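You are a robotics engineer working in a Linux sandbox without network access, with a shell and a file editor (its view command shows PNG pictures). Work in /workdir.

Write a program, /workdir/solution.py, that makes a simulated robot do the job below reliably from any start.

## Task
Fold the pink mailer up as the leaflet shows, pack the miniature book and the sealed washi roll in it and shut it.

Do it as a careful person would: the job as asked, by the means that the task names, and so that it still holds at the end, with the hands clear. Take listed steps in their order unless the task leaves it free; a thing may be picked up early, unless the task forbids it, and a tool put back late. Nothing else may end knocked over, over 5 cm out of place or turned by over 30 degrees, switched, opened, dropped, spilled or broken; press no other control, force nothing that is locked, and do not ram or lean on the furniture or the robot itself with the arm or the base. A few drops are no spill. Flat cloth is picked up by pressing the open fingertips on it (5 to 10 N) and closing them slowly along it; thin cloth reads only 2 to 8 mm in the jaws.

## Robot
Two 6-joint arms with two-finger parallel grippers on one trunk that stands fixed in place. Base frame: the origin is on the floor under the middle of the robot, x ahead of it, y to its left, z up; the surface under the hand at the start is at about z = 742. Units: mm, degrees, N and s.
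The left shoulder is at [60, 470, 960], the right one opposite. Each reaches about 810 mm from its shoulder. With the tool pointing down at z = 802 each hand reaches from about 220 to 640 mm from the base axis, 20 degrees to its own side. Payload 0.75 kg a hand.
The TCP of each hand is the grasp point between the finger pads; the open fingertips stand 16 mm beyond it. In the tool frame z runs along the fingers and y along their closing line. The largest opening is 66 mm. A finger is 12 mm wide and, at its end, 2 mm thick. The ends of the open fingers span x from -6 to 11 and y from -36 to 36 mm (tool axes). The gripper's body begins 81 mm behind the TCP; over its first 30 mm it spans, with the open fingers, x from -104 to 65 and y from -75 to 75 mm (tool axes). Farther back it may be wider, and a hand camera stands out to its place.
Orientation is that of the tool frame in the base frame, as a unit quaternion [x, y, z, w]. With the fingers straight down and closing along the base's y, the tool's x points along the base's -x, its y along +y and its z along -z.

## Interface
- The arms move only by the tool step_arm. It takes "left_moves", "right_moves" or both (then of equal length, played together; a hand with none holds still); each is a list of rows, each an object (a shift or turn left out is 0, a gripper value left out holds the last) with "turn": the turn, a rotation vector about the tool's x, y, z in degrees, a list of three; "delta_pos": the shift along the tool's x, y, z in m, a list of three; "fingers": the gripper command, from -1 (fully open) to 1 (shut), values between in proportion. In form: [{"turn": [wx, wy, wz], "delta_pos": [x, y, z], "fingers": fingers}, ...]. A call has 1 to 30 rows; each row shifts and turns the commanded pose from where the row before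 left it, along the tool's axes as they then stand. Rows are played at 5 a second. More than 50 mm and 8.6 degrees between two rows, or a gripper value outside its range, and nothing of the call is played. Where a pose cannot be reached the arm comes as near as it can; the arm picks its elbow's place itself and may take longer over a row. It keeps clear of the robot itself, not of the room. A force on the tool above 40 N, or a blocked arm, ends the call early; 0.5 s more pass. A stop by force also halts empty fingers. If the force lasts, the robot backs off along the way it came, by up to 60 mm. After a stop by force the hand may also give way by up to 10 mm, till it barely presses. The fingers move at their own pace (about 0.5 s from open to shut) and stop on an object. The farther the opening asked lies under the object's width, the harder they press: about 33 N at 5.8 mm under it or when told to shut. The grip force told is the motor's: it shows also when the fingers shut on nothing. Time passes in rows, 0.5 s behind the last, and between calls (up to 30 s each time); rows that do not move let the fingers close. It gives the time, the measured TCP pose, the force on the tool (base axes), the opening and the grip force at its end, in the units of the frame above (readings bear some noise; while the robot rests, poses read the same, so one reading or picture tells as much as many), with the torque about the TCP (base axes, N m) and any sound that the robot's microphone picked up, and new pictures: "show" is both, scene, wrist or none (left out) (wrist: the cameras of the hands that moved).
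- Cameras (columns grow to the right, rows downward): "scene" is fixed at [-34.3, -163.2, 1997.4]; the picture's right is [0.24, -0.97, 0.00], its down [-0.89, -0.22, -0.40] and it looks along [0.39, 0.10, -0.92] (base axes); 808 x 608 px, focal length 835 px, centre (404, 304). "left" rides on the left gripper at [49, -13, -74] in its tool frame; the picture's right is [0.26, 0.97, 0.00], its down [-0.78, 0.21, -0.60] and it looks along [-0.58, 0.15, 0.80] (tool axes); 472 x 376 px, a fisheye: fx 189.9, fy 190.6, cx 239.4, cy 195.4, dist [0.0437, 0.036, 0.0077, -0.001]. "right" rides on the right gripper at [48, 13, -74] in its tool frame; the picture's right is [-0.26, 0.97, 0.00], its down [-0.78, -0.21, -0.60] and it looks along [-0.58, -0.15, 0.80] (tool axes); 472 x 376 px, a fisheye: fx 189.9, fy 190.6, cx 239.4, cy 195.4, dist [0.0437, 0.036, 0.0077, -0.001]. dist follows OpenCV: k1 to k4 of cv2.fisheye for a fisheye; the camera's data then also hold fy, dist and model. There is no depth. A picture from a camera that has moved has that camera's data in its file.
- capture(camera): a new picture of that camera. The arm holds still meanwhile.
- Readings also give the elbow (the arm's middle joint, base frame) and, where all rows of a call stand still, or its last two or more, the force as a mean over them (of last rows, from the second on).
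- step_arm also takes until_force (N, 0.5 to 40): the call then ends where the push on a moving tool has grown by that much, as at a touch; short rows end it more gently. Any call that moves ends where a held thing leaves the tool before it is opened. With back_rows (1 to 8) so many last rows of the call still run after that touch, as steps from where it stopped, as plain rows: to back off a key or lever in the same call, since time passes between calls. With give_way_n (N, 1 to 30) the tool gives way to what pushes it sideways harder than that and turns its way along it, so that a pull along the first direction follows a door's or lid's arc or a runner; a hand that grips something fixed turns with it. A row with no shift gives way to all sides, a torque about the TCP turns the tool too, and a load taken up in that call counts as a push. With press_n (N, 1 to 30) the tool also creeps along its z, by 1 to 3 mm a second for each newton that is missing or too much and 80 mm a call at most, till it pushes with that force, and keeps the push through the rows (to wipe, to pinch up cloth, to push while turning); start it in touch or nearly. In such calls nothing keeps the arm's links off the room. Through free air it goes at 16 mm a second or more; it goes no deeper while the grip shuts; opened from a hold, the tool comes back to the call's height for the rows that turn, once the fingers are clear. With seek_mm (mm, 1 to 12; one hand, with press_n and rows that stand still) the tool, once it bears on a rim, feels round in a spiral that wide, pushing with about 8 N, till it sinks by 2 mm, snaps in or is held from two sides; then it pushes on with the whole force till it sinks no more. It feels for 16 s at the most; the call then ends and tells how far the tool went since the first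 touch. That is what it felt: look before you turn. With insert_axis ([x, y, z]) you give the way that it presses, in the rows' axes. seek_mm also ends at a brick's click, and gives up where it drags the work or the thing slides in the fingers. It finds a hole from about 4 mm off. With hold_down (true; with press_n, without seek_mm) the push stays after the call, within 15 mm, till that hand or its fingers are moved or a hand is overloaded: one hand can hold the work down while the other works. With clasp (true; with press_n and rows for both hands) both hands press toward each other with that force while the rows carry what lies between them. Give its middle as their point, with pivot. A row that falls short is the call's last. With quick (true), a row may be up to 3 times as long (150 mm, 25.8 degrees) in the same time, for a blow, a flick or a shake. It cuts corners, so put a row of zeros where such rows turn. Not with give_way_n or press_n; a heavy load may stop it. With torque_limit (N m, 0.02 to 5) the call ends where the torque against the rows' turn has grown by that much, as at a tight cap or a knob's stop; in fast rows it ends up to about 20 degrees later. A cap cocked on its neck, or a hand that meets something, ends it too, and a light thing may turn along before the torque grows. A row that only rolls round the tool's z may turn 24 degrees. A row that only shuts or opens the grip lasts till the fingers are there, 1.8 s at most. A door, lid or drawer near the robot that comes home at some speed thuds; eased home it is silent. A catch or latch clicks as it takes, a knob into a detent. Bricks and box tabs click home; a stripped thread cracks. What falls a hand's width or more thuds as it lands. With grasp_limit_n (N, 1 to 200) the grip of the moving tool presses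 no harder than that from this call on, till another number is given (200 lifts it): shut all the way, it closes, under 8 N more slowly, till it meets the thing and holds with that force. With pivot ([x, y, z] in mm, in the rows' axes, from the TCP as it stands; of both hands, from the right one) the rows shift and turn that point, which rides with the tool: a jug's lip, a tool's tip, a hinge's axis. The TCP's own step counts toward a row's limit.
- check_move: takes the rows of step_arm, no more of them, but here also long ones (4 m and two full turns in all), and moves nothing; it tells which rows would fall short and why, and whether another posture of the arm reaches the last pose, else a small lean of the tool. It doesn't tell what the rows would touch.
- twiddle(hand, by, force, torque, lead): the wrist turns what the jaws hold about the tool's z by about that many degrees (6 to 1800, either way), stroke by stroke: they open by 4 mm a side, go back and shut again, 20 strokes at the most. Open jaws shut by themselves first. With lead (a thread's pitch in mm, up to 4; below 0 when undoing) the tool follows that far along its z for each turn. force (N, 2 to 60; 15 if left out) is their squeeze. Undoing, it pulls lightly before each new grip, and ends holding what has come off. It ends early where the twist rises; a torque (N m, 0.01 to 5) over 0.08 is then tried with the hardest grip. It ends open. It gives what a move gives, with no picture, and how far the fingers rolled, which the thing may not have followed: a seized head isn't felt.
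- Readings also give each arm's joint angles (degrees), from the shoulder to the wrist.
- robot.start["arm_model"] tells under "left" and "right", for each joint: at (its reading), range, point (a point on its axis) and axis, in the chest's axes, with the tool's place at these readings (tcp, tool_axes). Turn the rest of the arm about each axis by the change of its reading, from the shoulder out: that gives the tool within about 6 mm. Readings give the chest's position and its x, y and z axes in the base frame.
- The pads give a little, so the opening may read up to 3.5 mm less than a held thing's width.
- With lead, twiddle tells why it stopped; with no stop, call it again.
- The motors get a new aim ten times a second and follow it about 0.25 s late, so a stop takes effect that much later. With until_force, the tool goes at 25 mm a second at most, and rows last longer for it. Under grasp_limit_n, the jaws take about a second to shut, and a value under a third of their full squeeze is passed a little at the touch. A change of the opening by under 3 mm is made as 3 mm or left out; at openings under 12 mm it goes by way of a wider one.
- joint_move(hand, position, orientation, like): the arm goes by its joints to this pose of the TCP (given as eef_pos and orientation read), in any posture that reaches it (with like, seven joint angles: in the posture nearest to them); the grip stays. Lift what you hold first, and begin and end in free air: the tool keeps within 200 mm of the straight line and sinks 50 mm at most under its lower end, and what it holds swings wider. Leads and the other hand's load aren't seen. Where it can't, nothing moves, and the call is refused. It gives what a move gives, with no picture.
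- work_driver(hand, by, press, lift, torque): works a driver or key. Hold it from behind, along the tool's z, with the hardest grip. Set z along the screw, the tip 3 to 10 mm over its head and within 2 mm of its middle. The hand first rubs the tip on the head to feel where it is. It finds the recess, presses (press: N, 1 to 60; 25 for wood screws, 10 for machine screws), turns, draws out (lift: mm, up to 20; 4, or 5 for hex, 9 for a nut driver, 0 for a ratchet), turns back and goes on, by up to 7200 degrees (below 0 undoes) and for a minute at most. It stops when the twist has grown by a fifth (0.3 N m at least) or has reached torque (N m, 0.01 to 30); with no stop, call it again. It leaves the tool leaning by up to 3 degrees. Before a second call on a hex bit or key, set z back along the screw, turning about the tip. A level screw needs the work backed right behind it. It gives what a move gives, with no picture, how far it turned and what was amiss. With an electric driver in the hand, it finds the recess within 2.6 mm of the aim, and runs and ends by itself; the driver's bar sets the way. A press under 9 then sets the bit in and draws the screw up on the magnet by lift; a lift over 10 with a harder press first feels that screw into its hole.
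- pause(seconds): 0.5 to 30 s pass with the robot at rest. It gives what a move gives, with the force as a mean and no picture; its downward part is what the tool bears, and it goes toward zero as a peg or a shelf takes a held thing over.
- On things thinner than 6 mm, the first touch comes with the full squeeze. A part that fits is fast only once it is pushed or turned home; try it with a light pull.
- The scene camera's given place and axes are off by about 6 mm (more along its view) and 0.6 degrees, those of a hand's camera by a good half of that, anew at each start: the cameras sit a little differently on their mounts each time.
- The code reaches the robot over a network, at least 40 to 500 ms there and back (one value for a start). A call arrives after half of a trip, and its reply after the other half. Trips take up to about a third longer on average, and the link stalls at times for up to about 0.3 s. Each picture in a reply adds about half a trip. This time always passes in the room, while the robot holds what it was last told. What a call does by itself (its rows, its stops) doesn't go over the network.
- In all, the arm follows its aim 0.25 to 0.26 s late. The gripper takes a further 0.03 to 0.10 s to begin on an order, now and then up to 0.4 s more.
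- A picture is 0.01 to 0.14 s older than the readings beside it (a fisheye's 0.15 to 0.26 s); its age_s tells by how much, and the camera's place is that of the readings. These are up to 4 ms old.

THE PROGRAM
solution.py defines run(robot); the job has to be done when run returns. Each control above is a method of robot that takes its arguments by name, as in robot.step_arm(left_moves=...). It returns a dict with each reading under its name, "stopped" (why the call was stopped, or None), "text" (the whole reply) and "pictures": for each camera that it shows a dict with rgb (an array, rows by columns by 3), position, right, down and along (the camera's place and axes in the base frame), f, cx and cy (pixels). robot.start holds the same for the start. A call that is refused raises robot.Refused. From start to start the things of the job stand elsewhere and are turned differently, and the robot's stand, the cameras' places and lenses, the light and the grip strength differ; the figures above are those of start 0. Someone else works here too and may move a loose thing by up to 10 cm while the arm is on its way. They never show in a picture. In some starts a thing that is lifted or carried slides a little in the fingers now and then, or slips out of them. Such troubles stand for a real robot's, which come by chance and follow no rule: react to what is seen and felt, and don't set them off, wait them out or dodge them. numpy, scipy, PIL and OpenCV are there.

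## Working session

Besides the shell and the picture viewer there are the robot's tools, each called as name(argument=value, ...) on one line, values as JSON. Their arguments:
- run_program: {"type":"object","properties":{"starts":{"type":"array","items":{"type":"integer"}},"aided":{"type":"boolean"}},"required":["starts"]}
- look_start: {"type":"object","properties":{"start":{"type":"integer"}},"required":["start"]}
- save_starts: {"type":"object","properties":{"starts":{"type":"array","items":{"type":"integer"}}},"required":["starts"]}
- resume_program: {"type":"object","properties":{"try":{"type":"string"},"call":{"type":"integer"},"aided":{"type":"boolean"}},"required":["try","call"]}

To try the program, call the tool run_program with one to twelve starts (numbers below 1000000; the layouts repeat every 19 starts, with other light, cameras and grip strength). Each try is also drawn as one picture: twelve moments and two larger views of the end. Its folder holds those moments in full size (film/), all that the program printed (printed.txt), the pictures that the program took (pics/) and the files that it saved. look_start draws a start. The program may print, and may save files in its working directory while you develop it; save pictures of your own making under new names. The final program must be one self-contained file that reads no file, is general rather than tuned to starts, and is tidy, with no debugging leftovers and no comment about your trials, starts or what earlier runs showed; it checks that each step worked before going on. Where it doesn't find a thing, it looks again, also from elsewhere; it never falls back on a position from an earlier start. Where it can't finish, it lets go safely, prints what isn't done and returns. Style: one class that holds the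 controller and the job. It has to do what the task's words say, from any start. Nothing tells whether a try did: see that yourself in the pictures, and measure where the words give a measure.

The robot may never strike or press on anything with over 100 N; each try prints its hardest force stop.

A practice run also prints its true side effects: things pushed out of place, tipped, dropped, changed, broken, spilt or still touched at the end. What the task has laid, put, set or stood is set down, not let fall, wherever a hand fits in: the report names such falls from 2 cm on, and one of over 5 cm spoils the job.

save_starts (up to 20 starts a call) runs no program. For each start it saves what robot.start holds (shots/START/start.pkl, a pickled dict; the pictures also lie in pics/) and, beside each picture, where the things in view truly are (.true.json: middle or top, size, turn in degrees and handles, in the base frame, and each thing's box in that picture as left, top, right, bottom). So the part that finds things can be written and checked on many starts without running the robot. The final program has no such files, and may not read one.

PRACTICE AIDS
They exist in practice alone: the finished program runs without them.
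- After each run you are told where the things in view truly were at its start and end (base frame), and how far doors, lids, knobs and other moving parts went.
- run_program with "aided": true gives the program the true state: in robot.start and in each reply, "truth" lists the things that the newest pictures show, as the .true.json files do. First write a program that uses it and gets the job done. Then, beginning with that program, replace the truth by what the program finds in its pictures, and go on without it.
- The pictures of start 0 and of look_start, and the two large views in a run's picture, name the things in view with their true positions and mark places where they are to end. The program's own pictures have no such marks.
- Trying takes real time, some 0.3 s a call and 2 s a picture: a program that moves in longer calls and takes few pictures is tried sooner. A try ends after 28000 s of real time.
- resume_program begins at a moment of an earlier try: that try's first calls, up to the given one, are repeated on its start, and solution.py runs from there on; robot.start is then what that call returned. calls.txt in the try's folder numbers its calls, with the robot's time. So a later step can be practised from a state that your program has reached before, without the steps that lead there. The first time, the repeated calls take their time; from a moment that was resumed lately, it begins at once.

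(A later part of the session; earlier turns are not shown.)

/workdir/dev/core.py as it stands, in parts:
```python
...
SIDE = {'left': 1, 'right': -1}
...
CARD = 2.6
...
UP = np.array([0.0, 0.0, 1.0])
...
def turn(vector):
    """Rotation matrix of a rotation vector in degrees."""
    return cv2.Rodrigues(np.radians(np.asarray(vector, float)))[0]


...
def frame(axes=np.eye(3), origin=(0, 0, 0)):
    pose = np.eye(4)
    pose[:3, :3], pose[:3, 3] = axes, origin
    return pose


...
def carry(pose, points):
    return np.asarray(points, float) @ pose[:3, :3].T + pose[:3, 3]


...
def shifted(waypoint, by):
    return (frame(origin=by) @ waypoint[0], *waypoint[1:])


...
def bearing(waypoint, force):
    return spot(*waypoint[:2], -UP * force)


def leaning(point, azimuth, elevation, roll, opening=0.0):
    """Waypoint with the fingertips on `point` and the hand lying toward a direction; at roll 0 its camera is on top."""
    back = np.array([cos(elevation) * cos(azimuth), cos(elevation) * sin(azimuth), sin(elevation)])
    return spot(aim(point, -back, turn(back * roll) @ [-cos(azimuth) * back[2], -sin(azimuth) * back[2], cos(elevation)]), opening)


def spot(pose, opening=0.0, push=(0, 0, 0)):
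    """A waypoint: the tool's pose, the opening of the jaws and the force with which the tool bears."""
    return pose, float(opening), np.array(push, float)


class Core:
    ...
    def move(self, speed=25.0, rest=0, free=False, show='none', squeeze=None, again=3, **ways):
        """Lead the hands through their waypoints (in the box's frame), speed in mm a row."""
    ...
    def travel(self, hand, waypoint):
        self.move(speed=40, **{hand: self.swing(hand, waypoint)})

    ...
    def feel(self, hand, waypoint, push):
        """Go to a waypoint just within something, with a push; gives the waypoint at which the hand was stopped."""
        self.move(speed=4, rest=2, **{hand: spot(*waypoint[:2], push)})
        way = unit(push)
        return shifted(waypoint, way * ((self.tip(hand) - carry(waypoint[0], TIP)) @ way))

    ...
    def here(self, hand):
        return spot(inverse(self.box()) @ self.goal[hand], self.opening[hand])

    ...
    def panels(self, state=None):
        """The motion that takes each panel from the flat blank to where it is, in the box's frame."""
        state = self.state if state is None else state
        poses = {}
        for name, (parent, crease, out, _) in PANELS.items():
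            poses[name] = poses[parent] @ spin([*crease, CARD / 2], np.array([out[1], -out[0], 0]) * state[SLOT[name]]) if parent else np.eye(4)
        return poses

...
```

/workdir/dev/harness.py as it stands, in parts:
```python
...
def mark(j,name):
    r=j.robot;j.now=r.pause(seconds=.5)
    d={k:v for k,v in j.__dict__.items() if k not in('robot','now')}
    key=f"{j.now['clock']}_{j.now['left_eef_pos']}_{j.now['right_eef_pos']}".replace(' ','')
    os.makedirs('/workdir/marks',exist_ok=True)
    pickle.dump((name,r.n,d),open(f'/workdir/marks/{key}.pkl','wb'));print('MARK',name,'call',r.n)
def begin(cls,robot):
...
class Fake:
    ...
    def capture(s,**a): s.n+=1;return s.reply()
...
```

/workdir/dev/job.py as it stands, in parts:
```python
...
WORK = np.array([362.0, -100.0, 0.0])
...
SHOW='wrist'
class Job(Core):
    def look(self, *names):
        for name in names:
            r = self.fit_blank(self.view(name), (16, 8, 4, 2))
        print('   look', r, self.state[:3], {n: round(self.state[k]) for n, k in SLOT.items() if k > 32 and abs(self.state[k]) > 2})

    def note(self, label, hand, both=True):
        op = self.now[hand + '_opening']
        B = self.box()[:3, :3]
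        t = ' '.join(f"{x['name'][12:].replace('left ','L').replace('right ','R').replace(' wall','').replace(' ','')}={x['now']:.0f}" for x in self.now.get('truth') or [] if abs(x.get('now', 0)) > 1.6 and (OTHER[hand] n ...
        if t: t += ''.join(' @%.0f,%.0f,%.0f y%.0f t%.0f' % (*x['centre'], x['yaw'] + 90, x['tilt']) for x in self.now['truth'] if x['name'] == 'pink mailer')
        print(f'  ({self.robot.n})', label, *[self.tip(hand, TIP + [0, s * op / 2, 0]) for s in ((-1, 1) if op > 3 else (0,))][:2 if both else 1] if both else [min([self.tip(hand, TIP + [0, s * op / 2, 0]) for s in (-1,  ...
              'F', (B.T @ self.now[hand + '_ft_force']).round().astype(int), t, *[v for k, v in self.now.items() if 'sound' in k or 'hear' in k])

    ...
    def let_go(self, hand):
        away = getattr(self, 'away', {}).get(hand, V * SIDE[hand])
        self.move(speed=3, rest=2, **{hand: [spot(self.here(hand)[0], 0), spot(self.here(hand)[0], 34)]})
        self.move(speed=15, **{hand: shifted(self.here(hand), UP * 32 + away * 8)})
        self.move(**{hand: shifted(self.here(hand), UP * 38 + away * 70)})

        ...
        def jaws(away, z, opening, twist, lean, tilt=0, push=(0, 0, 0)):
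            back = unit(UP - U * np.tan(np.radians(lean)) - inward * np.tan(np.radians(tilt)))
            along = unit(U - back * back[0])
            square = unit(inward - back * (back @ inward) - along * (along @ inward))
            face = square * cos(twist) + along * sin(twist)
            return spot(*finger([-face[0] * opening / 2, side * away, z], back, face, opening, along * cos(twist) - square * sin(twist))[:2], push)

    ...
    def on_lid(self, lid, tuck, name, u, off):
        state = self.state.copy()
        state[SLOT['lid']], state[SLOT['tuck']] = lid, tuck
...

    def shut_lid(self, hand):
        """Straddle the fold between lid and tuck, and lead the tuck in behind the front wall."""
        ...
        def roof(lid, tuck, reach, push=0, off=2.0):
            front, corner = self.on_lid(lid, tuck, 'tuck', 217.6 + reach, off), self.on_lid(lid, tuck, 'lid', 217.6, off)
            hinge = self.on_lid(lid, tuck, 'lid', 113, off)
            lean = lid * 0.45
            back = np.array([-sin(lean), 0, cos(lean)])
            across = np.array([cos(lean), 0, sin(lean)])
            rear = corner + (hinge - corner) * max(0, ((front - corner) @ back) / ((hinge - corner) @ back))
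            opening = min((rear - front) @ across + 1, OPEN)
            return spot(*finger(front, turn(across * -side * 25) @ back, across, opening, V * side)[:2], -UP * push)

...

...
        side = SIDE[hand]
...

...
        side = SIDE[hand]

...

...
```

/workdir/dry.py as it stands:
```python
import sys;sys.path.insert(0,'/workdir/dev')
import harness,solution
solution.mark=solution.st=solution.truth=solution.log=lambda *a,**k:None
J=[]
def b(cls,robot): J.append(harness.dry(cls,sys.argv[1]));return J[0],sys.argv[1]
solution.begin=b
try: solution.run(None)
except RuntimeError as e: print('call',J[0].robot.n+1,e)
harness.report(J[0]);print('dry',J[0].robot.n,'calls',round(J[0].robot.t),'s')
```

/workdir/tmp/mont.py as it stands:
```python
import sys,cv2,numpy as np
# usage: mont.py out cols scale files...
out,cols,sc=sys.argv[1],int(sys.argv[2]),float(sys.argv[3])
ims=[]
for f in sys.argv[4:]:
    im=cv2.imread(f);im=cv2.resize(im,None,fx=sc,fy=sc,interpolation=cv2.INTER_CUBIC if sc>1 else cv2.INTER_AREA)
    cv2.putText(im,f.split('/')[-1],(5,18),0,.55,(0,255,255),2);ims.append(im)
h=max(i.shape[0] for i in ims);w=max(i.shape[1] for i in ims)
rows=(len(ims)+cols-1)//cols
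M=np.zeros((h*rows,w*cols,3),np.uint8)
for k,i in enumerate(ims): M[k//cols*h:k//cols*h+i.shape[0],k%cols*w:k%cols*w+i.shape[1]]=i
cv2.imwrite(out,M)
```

```bash
cd /workdir
python3 - <<'E'
s=open('/workdir/dev/job.py').read()
s=s.replace("return carry(self.panels(state)[name], [u, 0, CARD / 2 - off])","return carry(self.panels(state)[name], [u, -20, CARD / 2 - off])")
s=s.replace("turn(across * -side * 20) @ back","turn(across * -side * 25) @ back")
s+='''
    def hold_rim(self, hand):
        """Bear on the top of a side wall from outside, clear of the lid's way."""
        side = SIDE[hand]
        rim = leaning([-25, side * 82, 65], 90 * side, 28, 180, 40)
        self.travel(hand, shifted(rim, UP * 25 + V * side * 50))
        self.move(speed=6, rest=1, free=True, **{hand: [shifted(rim, UP * 12), shifted(rim, UP * 7)]})
        self.move(speed=3, rest=1, **{hand: bearing(self.feel(hand, shifted(rim, -UP * 2), -UP * 4), 18)})
        self.note('rim', hand)

    def press_lid(self, hand):
        side = SIDE[hand]

        def prod(lid, push, off=2.0):
            return spot(*leaning(self.on_lid(lid, 100, 'lid', 200, off), 90 * side, 62, 180)[:2], -UP * push)

        self.move(speed=6, show=SHOW, **{hand: shifted(self.here(hand), UP * 45)})
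        self.note('up', hand)
'''
open('/workdir/dev/job.py','w').write(s)
E
cat > solution.py <<'E'
import sys; sys.path.insert(0,'/workdir/dev')
from job import *
from harness import *
def run(robot):
    j,at=begin(Job,robot)
    if at=='wings':
        j.let_go('right');j.move(right=shifted(j.here('right'),-V*120));j.look('left','right')
        j.hold_rim('right')
        mark(j,'rim');at='rim'
    if at=='rim':
        j.shut_lid('left')
        mark(j,'entered')
        h='left'
        p=j.here(h)
        j.move(speed=3,rest=2,show='wrist',left=spot(frame(origin=-U*8)@p[0],p[1]+16,-UP*3));j.note('open',h)
        j.press_lid(h)
E
python3 dry.py wings | grep -v '^  ' | cut -c1-400
```

```text
call hands lowL lowR xmin reachL reachR j5L j5R j6L j6R
CARD 425l:tuck=6 426l:tuck=2 427l:tuck=-1 428l:tuck=-1 429l:tuck=6
dry 430 calls 39 s
```

resume_program(try="runs/057_start10", call=410, aided=true)

```text
start 10: the program ran to its end; ended at 905 s after 26 calls; force stops 0; side effects: mailer lid is still touched; mailer flap is still touched; mailer right dust is still touched; mailer right roll is still touched; picture: runs/058_start10/film.png
truly, at the start (base frame, mm): pink mailer middle [316.0, 61.0, 743.0], turned -92.0 degrees; miniature book middle [476.0, -193.0, 751.0], turned 166.0 degrees; pink mailer inside top [320.0, 61.0, 745.0], turned -92.0 degrees; sealed washi roll middle [553.0, 236.0, 750.0], turned -68.0 degrees; pink mailer left inner wall middle [322.0, 244.0, 743.0], turned to 0.0 degrees (shut 90.0, open 0.0); pink mailer left wall top middle [321.0, 212.0, 743.0], turned to 0.0 degrees (shut 90.0, open 0.0); pink mailer left back ear middle [402.0, 167.0, 743.0], turned to 0.0 degrees (shut 90.0, open 0.0);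 pink mailer left outer wall middle [320.0, 179.0, 743.0], turned to -0.0 degrees (shut 90.0, open 0.0); folded blue t-shirt middle [369.0, 420.0, 773.0], turned -89.0 degrees; pink mailer left lid wing middle [485.0, 154.0, 743.0], turned to 0.0 degrees (shut 90.0, open 0.0); pink mailer left front ear middle [238.0, 172.0, 743.0], turned to -0.0 degrees (shut 90.0, open 0.0); folded blue t-shirt middle [379.0, 424.0, 752.0], turned -91.0 degrees; pink mailer right wall top middle [311.0, -90.0, 743.0], turned to 0.0 degrees (shut 90.0, open 0.0); pink mailer right inner wall middle [310.0, -122.0, 743.0], turned to 0.0 degrees (shut 90.0, open 0.0); pink mailer right outer wall middle [312.0, -57.0, 743.0], turned to -0.0 degrees (shut 90.0, open 0.0); pink mailer right back ear middle [395.0, -50.0, 743.0], turned to 0.0 degrees (shut 90.0, open 0.0)
truly, at the end (base frame, mm): pink mailer middle [330.0, -21.0, 748.0], turned -67.0 degrees; miniature book middle [274.0, -433.0, 749.0], turned -180.0 degrees; pink mailer inside top [334.0, -19.0, 750.0], turned -67.0 degrees; sealed washi roll middle [553.0, 236.0, 750.0], turned -68.0 degrees; pink mailer right wall top middle [365.0, -102.0, 802.0], turned to 95.5 degrees (shut 90.0, open 0.0); pink mailer lid middle [373.0, -9.0, 859.0], turned to 7.7 degrees (shut 90.0, open 0.0); pink mailer tuck flap middle [343.0, -25.0, 908.0], turned to 86.1 degrees (shut 90.0, open 0.0); pink mailer right front ear middle [336.0, -112.0, 772.0], turned to 89.5 degrees (shut 90.0, open 0.0); pink mailer right inner wall middle [363.0, -98.0, 773.0], turned to 84.9 degrees (shut 90.0, open 0.0); pink mailer right outer wall middle [365.0, -104.0, 773.0], turned to 89.5 degrees (shut 90.0, open 0.0); pink mailer right lid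 wing middle [386.0, -92.0, 852.0], turned to 78.2 degrees (shut 90.0, open 0.0); pink mailer right back ear middle [391.0, -89.0, 771.0], turned to 89.5 degrees (shut 90.0, open 0.0); pink mailer left lid wing middle [322.0, 59.0, 861.0], turned to 73.9 degrees (shut 90.0, open 0.0); pink mailer front wall middle [281.0, -44.0, 778.0], turned to 89.5 degrees (shut 90.0, open 0.0); pink mailer back wall middle [380.0, -1.0, 778.0], turned to 91.3 degrees (shut 90.0, open 0.0); pink mailer left wall top middle [298.0, 54.0, 813.0], turned to 81.1 degrees (shut 90.0, open 0.0)
truly, parts that move: pink mailer left inner wall turns from 90 (shut) to 0 (open) degrees: 0 at the start, 0 to 99.6 on the way, 98.1 at the end; pink mailer left wall top turns from 90 (shut) to 0 (open) degrees: 0 at the start, 0 to 81.1 on the way, 81.1 at the end; pink mailer left back ear turns from 90 (shut) to 0 (open) degrees: 0 at the start, 0 to 89.9 on the way, 89.5 at the end; pink mailer left outer wall turns from 90 (shut) to 0 (open) degrees: -0 at the start, -0 to 90.4 on the way, 89.6 at the end; pink mailer left lid wing turns from 90 (shut) to 0 (open) degrees: 0 at the start, 0 to 140.4 on the way, 73.9 at the end; pink mailer left front ear turns from 90 (shut) to 0 (open) degrees: -0 at the start, -0 to -0 on the way, -0 at the end; pink mailer right wall top turns from 90 (shut) to 0 (open) degrees: 0 at the start, 0 to 95.6 on the way, 95.5 at the end; pink mailer right inner wall turns from 90 (shut) to 0 (open) degrees: 0 at the start, 0 to 99.1 on the way, 84.9 at the end
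RESUME wings 0.3
   look (78, 0.59) [381.4 -19.7   1. ] {'front': 88, 'back': 90, 'tuck': 72, 'left front ear': 90, 'left back ear': 90, 'left wing': 78, 'left outer': 89, 'left top': 80, 'left inner': 98, 'right front ear': 90, 'right back ear': 87, 'right wing': 78, 'right outer': 88, 'right top': 82, 'right inner': 98}
  (421) rim [ -3.5 -81.5  65.1] [-43.2 -81.2  65.5] op 39.7 F [ 4  4 17] 
MARK rim call 422
  (425) 0 95 [  9.9 -18.5 159.4] [ 55.  -18.4 159.2] op 45.1 F [ 1 -1 -1] tuckflap=104 Rlidwing=74 lid=3 Llidwing=74 @379,-21,746 y1 t1
  (426) 3 115 [  8.5 -18.6 141.5] [ 50.7 -18.7 142.2] op 42.2 F [ 7 -8  3] tuckflap=125 lid=4 Rlidwing=74 Llidwing=74 @378,-21,745 y1 t1
  (427) 18 116 [  0.8 -14.8 132.7] [ 39.  -14.7 138.5] op 38.6 F [  9 -10   2] tuckflap=129 lid=8 Rlidwing=78 Llidwing=74 @377,-22,744 y1 t0
  (428) 33 116 [ -0.4 -12.4 129.7] [ 35.3 -11.1 140.2] op 37.2 F [10 -7  6] tuckflap=135 lid=9 Rlidwing=78 Llidwing=74 @375,-21,745 y2 t1
  (429) 48 116 [  1.9 -10.6 125.8] [ 34.6  -8.5 140.3] op 35.9 F [13 -6 13] tuckflap=144 lid=9 Rlidwing=78 Llidwing=74 @373,-20,745 y3 t2
STOPPED stopped in row 4 (left hand): the held thing left the tool; the commanded pose is now the measured one
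  (432) 60 116 [ 0.2 -3.  97.2] [ 30.3   0.2 112.8] op 34.0 F [11  1 15] lid=8 tuckflap=151 Rlidwing=77 Llidwing=74 @353,-19,744 y11 t0
  (433) 69 112 [ 6.4 -1.3 94.7] [ 33.5   1.8 112. ] op 32.3 F [17 -7 20] lid=8 tuckflap=157 Rlidwing=77 Llidwing=73 @352,-19,744 y12 t0
MARK entered call 434
  (435) open [-16.6  -1.4  85.2] [ 25.4   3.4 111. ] op 49.6 F [11  0  8] lid=8 tuckflap=100 Rlidwing=77 Llidwing=85 @345,-20,744 y15 t0
  (436) up [-39.7  -7.5 112.2] [  2.6  -3.6 136.4] op 48.9 F [ 6 -1  0] lid=8 tuckflap=86 Rlidwing=78 Llidwing=74 @330,-21,748 y23 t3
```

```bash
cd /workdir && ls runs/058_start10/pics/*.png runs/058_start10/film; python3 tmp/mont.py tmp/a.png 2 1.7 $(ls runs/058_start10/pics/*.png | sed -n '1p;2p;5p;7p')
```

```text
runs/058_start10/pics/472_left.png
runs/058_start10/pics/473_right.png
runs/058_start10/pics/482_left.png
runs/058_start10/pics/483_left.png
runs/058_start10/pics/484_left.png
runs/058_start10/pics/485_left.png
runs/058_start10/pics/486_left.png
runs/058_start10/pics/487_left.png
runs/058_start10/pics/490_left.png
runs/058_start10/pics/491_left.png
runs/058_start10/pics/493_left.png
runs/058_start10/pics/494_left.png

runs/058_start10/film:
00_720s.png
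01_720s.png
02_761s.png
03_761s.png
04_802s.png
05_802s.png
06_845s.png
07_845s.png
08_891s.png
09_891s.png
10_905s.png
11_905s.png
```

View /workdir/tmp/a.png

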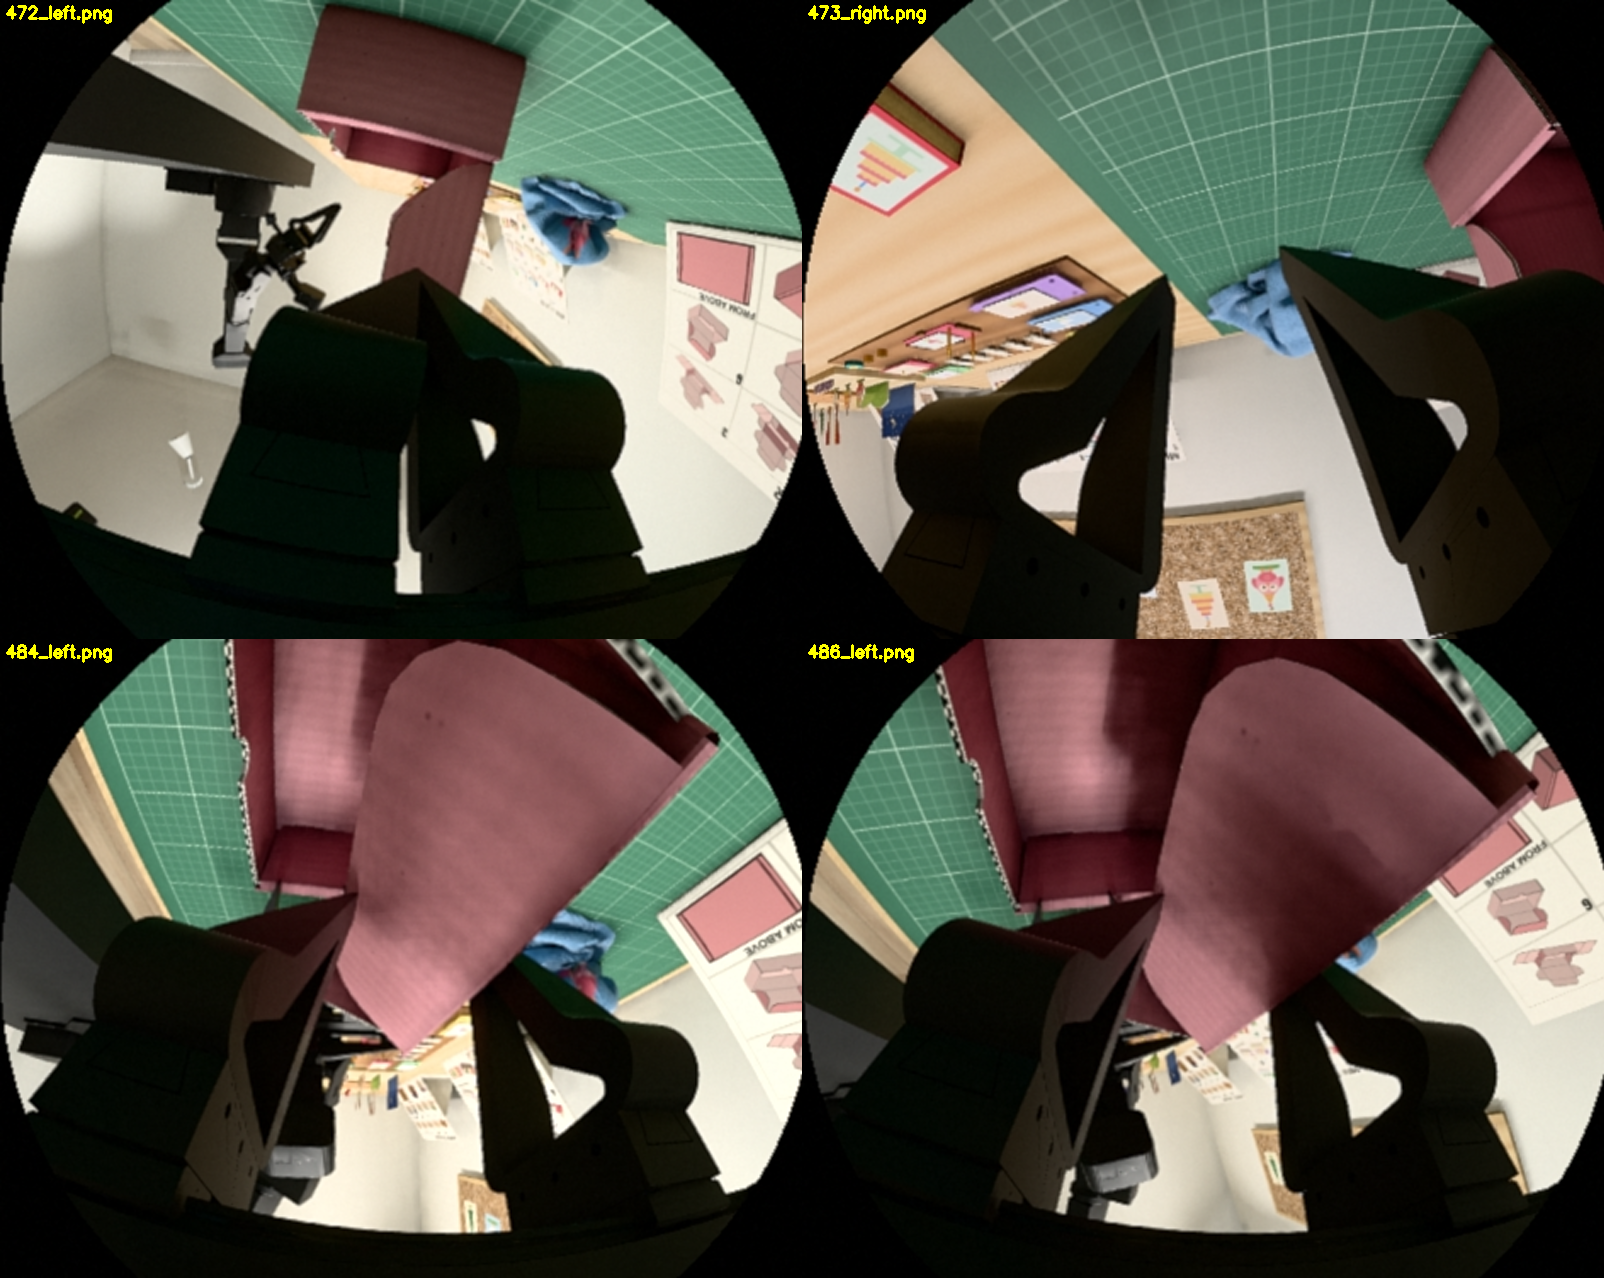

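```bash
cd /workdir && cp solution.py tmp/sol58.py && cat > solution.py <<'E'
def run(robot):
    robot.capture(camera='right');robot.capture(camera='scene')
E
```

```text
(no output)
```

resume_program(try="runs/058_start10", call=428)

```text
start 10: the program ran to its end; ended at 888 s after 2 calls; force stops 0; side effects: mailer lid is still touched; mailer flap is still touched; mailer right roll is still touched; mailer right dust is still touched; mailer does not stay where it was left; picture: runs/059_start10/film.png
truly, at the start (base frame, mm): pink mailer middle [316.0, 61.0, 743.0], turned -92.0 degrees; miniature book middle [476.0, -193.0, 751.0], turned 166.0 degrees; pink mailer inside top [320.0, 61.0, 745.0], turned -92.0 degrees; sealed washi roll middle [553.0, 236.0, 750.0], turned -68.0 degrees; pink mailer left inner wall middle [322.0, 244.0, 743.0], turned to 0.0 degrees (shut 90.0, open 0.0); pink mailer left wall top middle [321.0, 212.0, 743.0], turned to 0.0 degrees (shut 90.0, open 0.0); pink mailer left back ear middle [402.0, 167.0, 743.0], turned to 0.0 degrees (shut 90.0, open 0.0); pink mailer left outer wall middle [320.0, 179.0, 743.0], turned to -0.0 degrees (shut 90.0, open 0.0); folded blue t-shirt middle [369.0, 420.0, 773.0], turned -89.0 degrees; pink mailer left lid wing middle [485.0, 154.0, 743.0], turned to 0.0 degrees (shut 90.0, open 0.0); pink mailer left front ear middle [238.0, 172.0, 743.0], turned to -0.0 degrees (shut 90.0, open 0.0); folded blue t-shirt middle [379.0, 424.0, 752.0], turned -91.0 degrees; pink mailer right wall top middle [311.0, -90.0, 743.0], turned to 0.0 degrees (shut 90.0, open 0.0); pink mailer right inner wall middle [310.0, -122.0, 743.0], turned to 0.0 degrees (shut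 90.0, open 0.0); pink mailer right outer wall middle [312.0, -57.0, 743.0], turned to -0.0 degrees (shut 90.0, open 0.0); pink mailer right back ear middle [395.0, -50.0, 743.0], turned to 0.0 degrees (shut 90.0, open 0.0)
truly, at the end (base frame, mm): pink mailer middle [375.0, -21.0, 745.0], turned -88.0 degrees; miniature book middle [274.0, -433.0, 749.0], turned -180.0 degrees; pink mailer inside top [379.0, -20.0, 746.0], turned -88.0 degrees; sealed washi roll middle [553.0, 236.0, 750.0], turned -68.0 degrees; pink mailer tuck flap middle [395.0, -20.0, 886.0], turned to 134.9 degrees (shut 90.0, open 0.0); pink mailer right wall top middle [377.0, -106.0, 803.0], turned to 95.3 degrees (shut 90.0, open 0.0); pink mailer lid middle [419.0, -19.0, 856.0], turned to 8.6 degrees (shut 90.0, open 0.0); pink mailer right outer wall middle [378.0, -109.0, 774.0], turned to 89.5 degrees (shut 90.0, open 0.0); pink mailer right front ear middle [347.0, -107.0, 772.0], turned to 89.5 degrees (shut 90.0, open 0.0); pink mailer right inner wall middle [378.0, -103.0, 774.0], turned to 85.1 degrees (shut 90.0, open 0.0); pink mailer right lid wing middle [401.0, -101.0, 853.0], turned to 77.9 degrees (shut 90.0, open 0.0); pink mailer left lid wing middle [395.0, 63.0, 853.0], turned to 73.7 degrees (shut 90.0, open 0.0); pink mailer front wall middle [320.0, -23.0, 773.0], turned to 89.4 degrees (shut 90.0, open 0.0); pink mailer back wall middle [428.0, -19.0, 775.0], turned to 90.1 degrees (shut 90.0, open 0.0); pink mailer left wall top middle [371.0, 65.0, 804.0], turned to 81.1 degrees (shut 90.0, open 0.0); pink mailer left inner wall middle [371.0, 61.0, 776.0], turned to 98.1 degrees (shut 90.0, open 0.0)
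truly, parts that move: pink mailer left inner wall turns from 90 (shut) to 0 (open) degrees: 0 at the start, 0 to 98.1 on the way, 98.1 at the end; pink mailer left wall top turns from 90 (shut) to 0 (open) degrees: 0 at the start, 0 to 81.1 on the way, 81.1 at the end; pink mailer left back ear turns from 90 (shut) to 0 (open) degrees: 0 at the start, 0 to 0 on the way, 0 at the end; pink mailer left outer wall turns from 90 (shut) to 0 (open) degrees: -0 at the start, -0 to 89.6 on the way, 89.6 at the end; pink mailer left lid wing turns from 90 (shut) to 0 (open) degrees: 0 at the start, 0 to 73.8 on the way, 73.7 at the end; pink mailer left front ear turns from 90 (shut) to 0 (open) degrees: -0 at the start, -0 to -0 on the way, -0 at the end; pink mailer right wall top turns from 90 (shut) to 0 (open) degrees: 0 at the start, 0 to 95.3 on the way, 95.3 at the end; pink mailer right inner wall turns from 90 (shut) to 0 (open) degrees: 0 at the start, 0 to 99 on the way, 85.1 at the end
```

```bash
cd /workdir && python3 - <<'E'
import cv2,glob,numpy as np
f=sorted(glob.glob('runs/059_start10/pics/*.png'));print(f)
r=cv2.imread([x for x in f if 'right' in x][-1]);s=cv2.imread([x for x in f if 'scene' in x][-1])
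r=cv2.resize(cv2.convertScaleAbs(r,alpha=1.5)[40:340,100:400][::-1,::-1],(840,840),interpolation=cv2.INTER_CUBIC)
s=cv2.resize(cv2.convertScaleAbs(s,alpha=1.3)[250:460,280:490],(840,840),interpolation=cv2.INTER_CUBIC)
cv2.imwrite('tmp/a.png',np.hstack([r,s]))
E
```

```text
['runs/059_start10/pics/487_left.png', 'runs/059_start10/pics/488_right.png', 'runs/059_start10/pics/489_scene.png']
```

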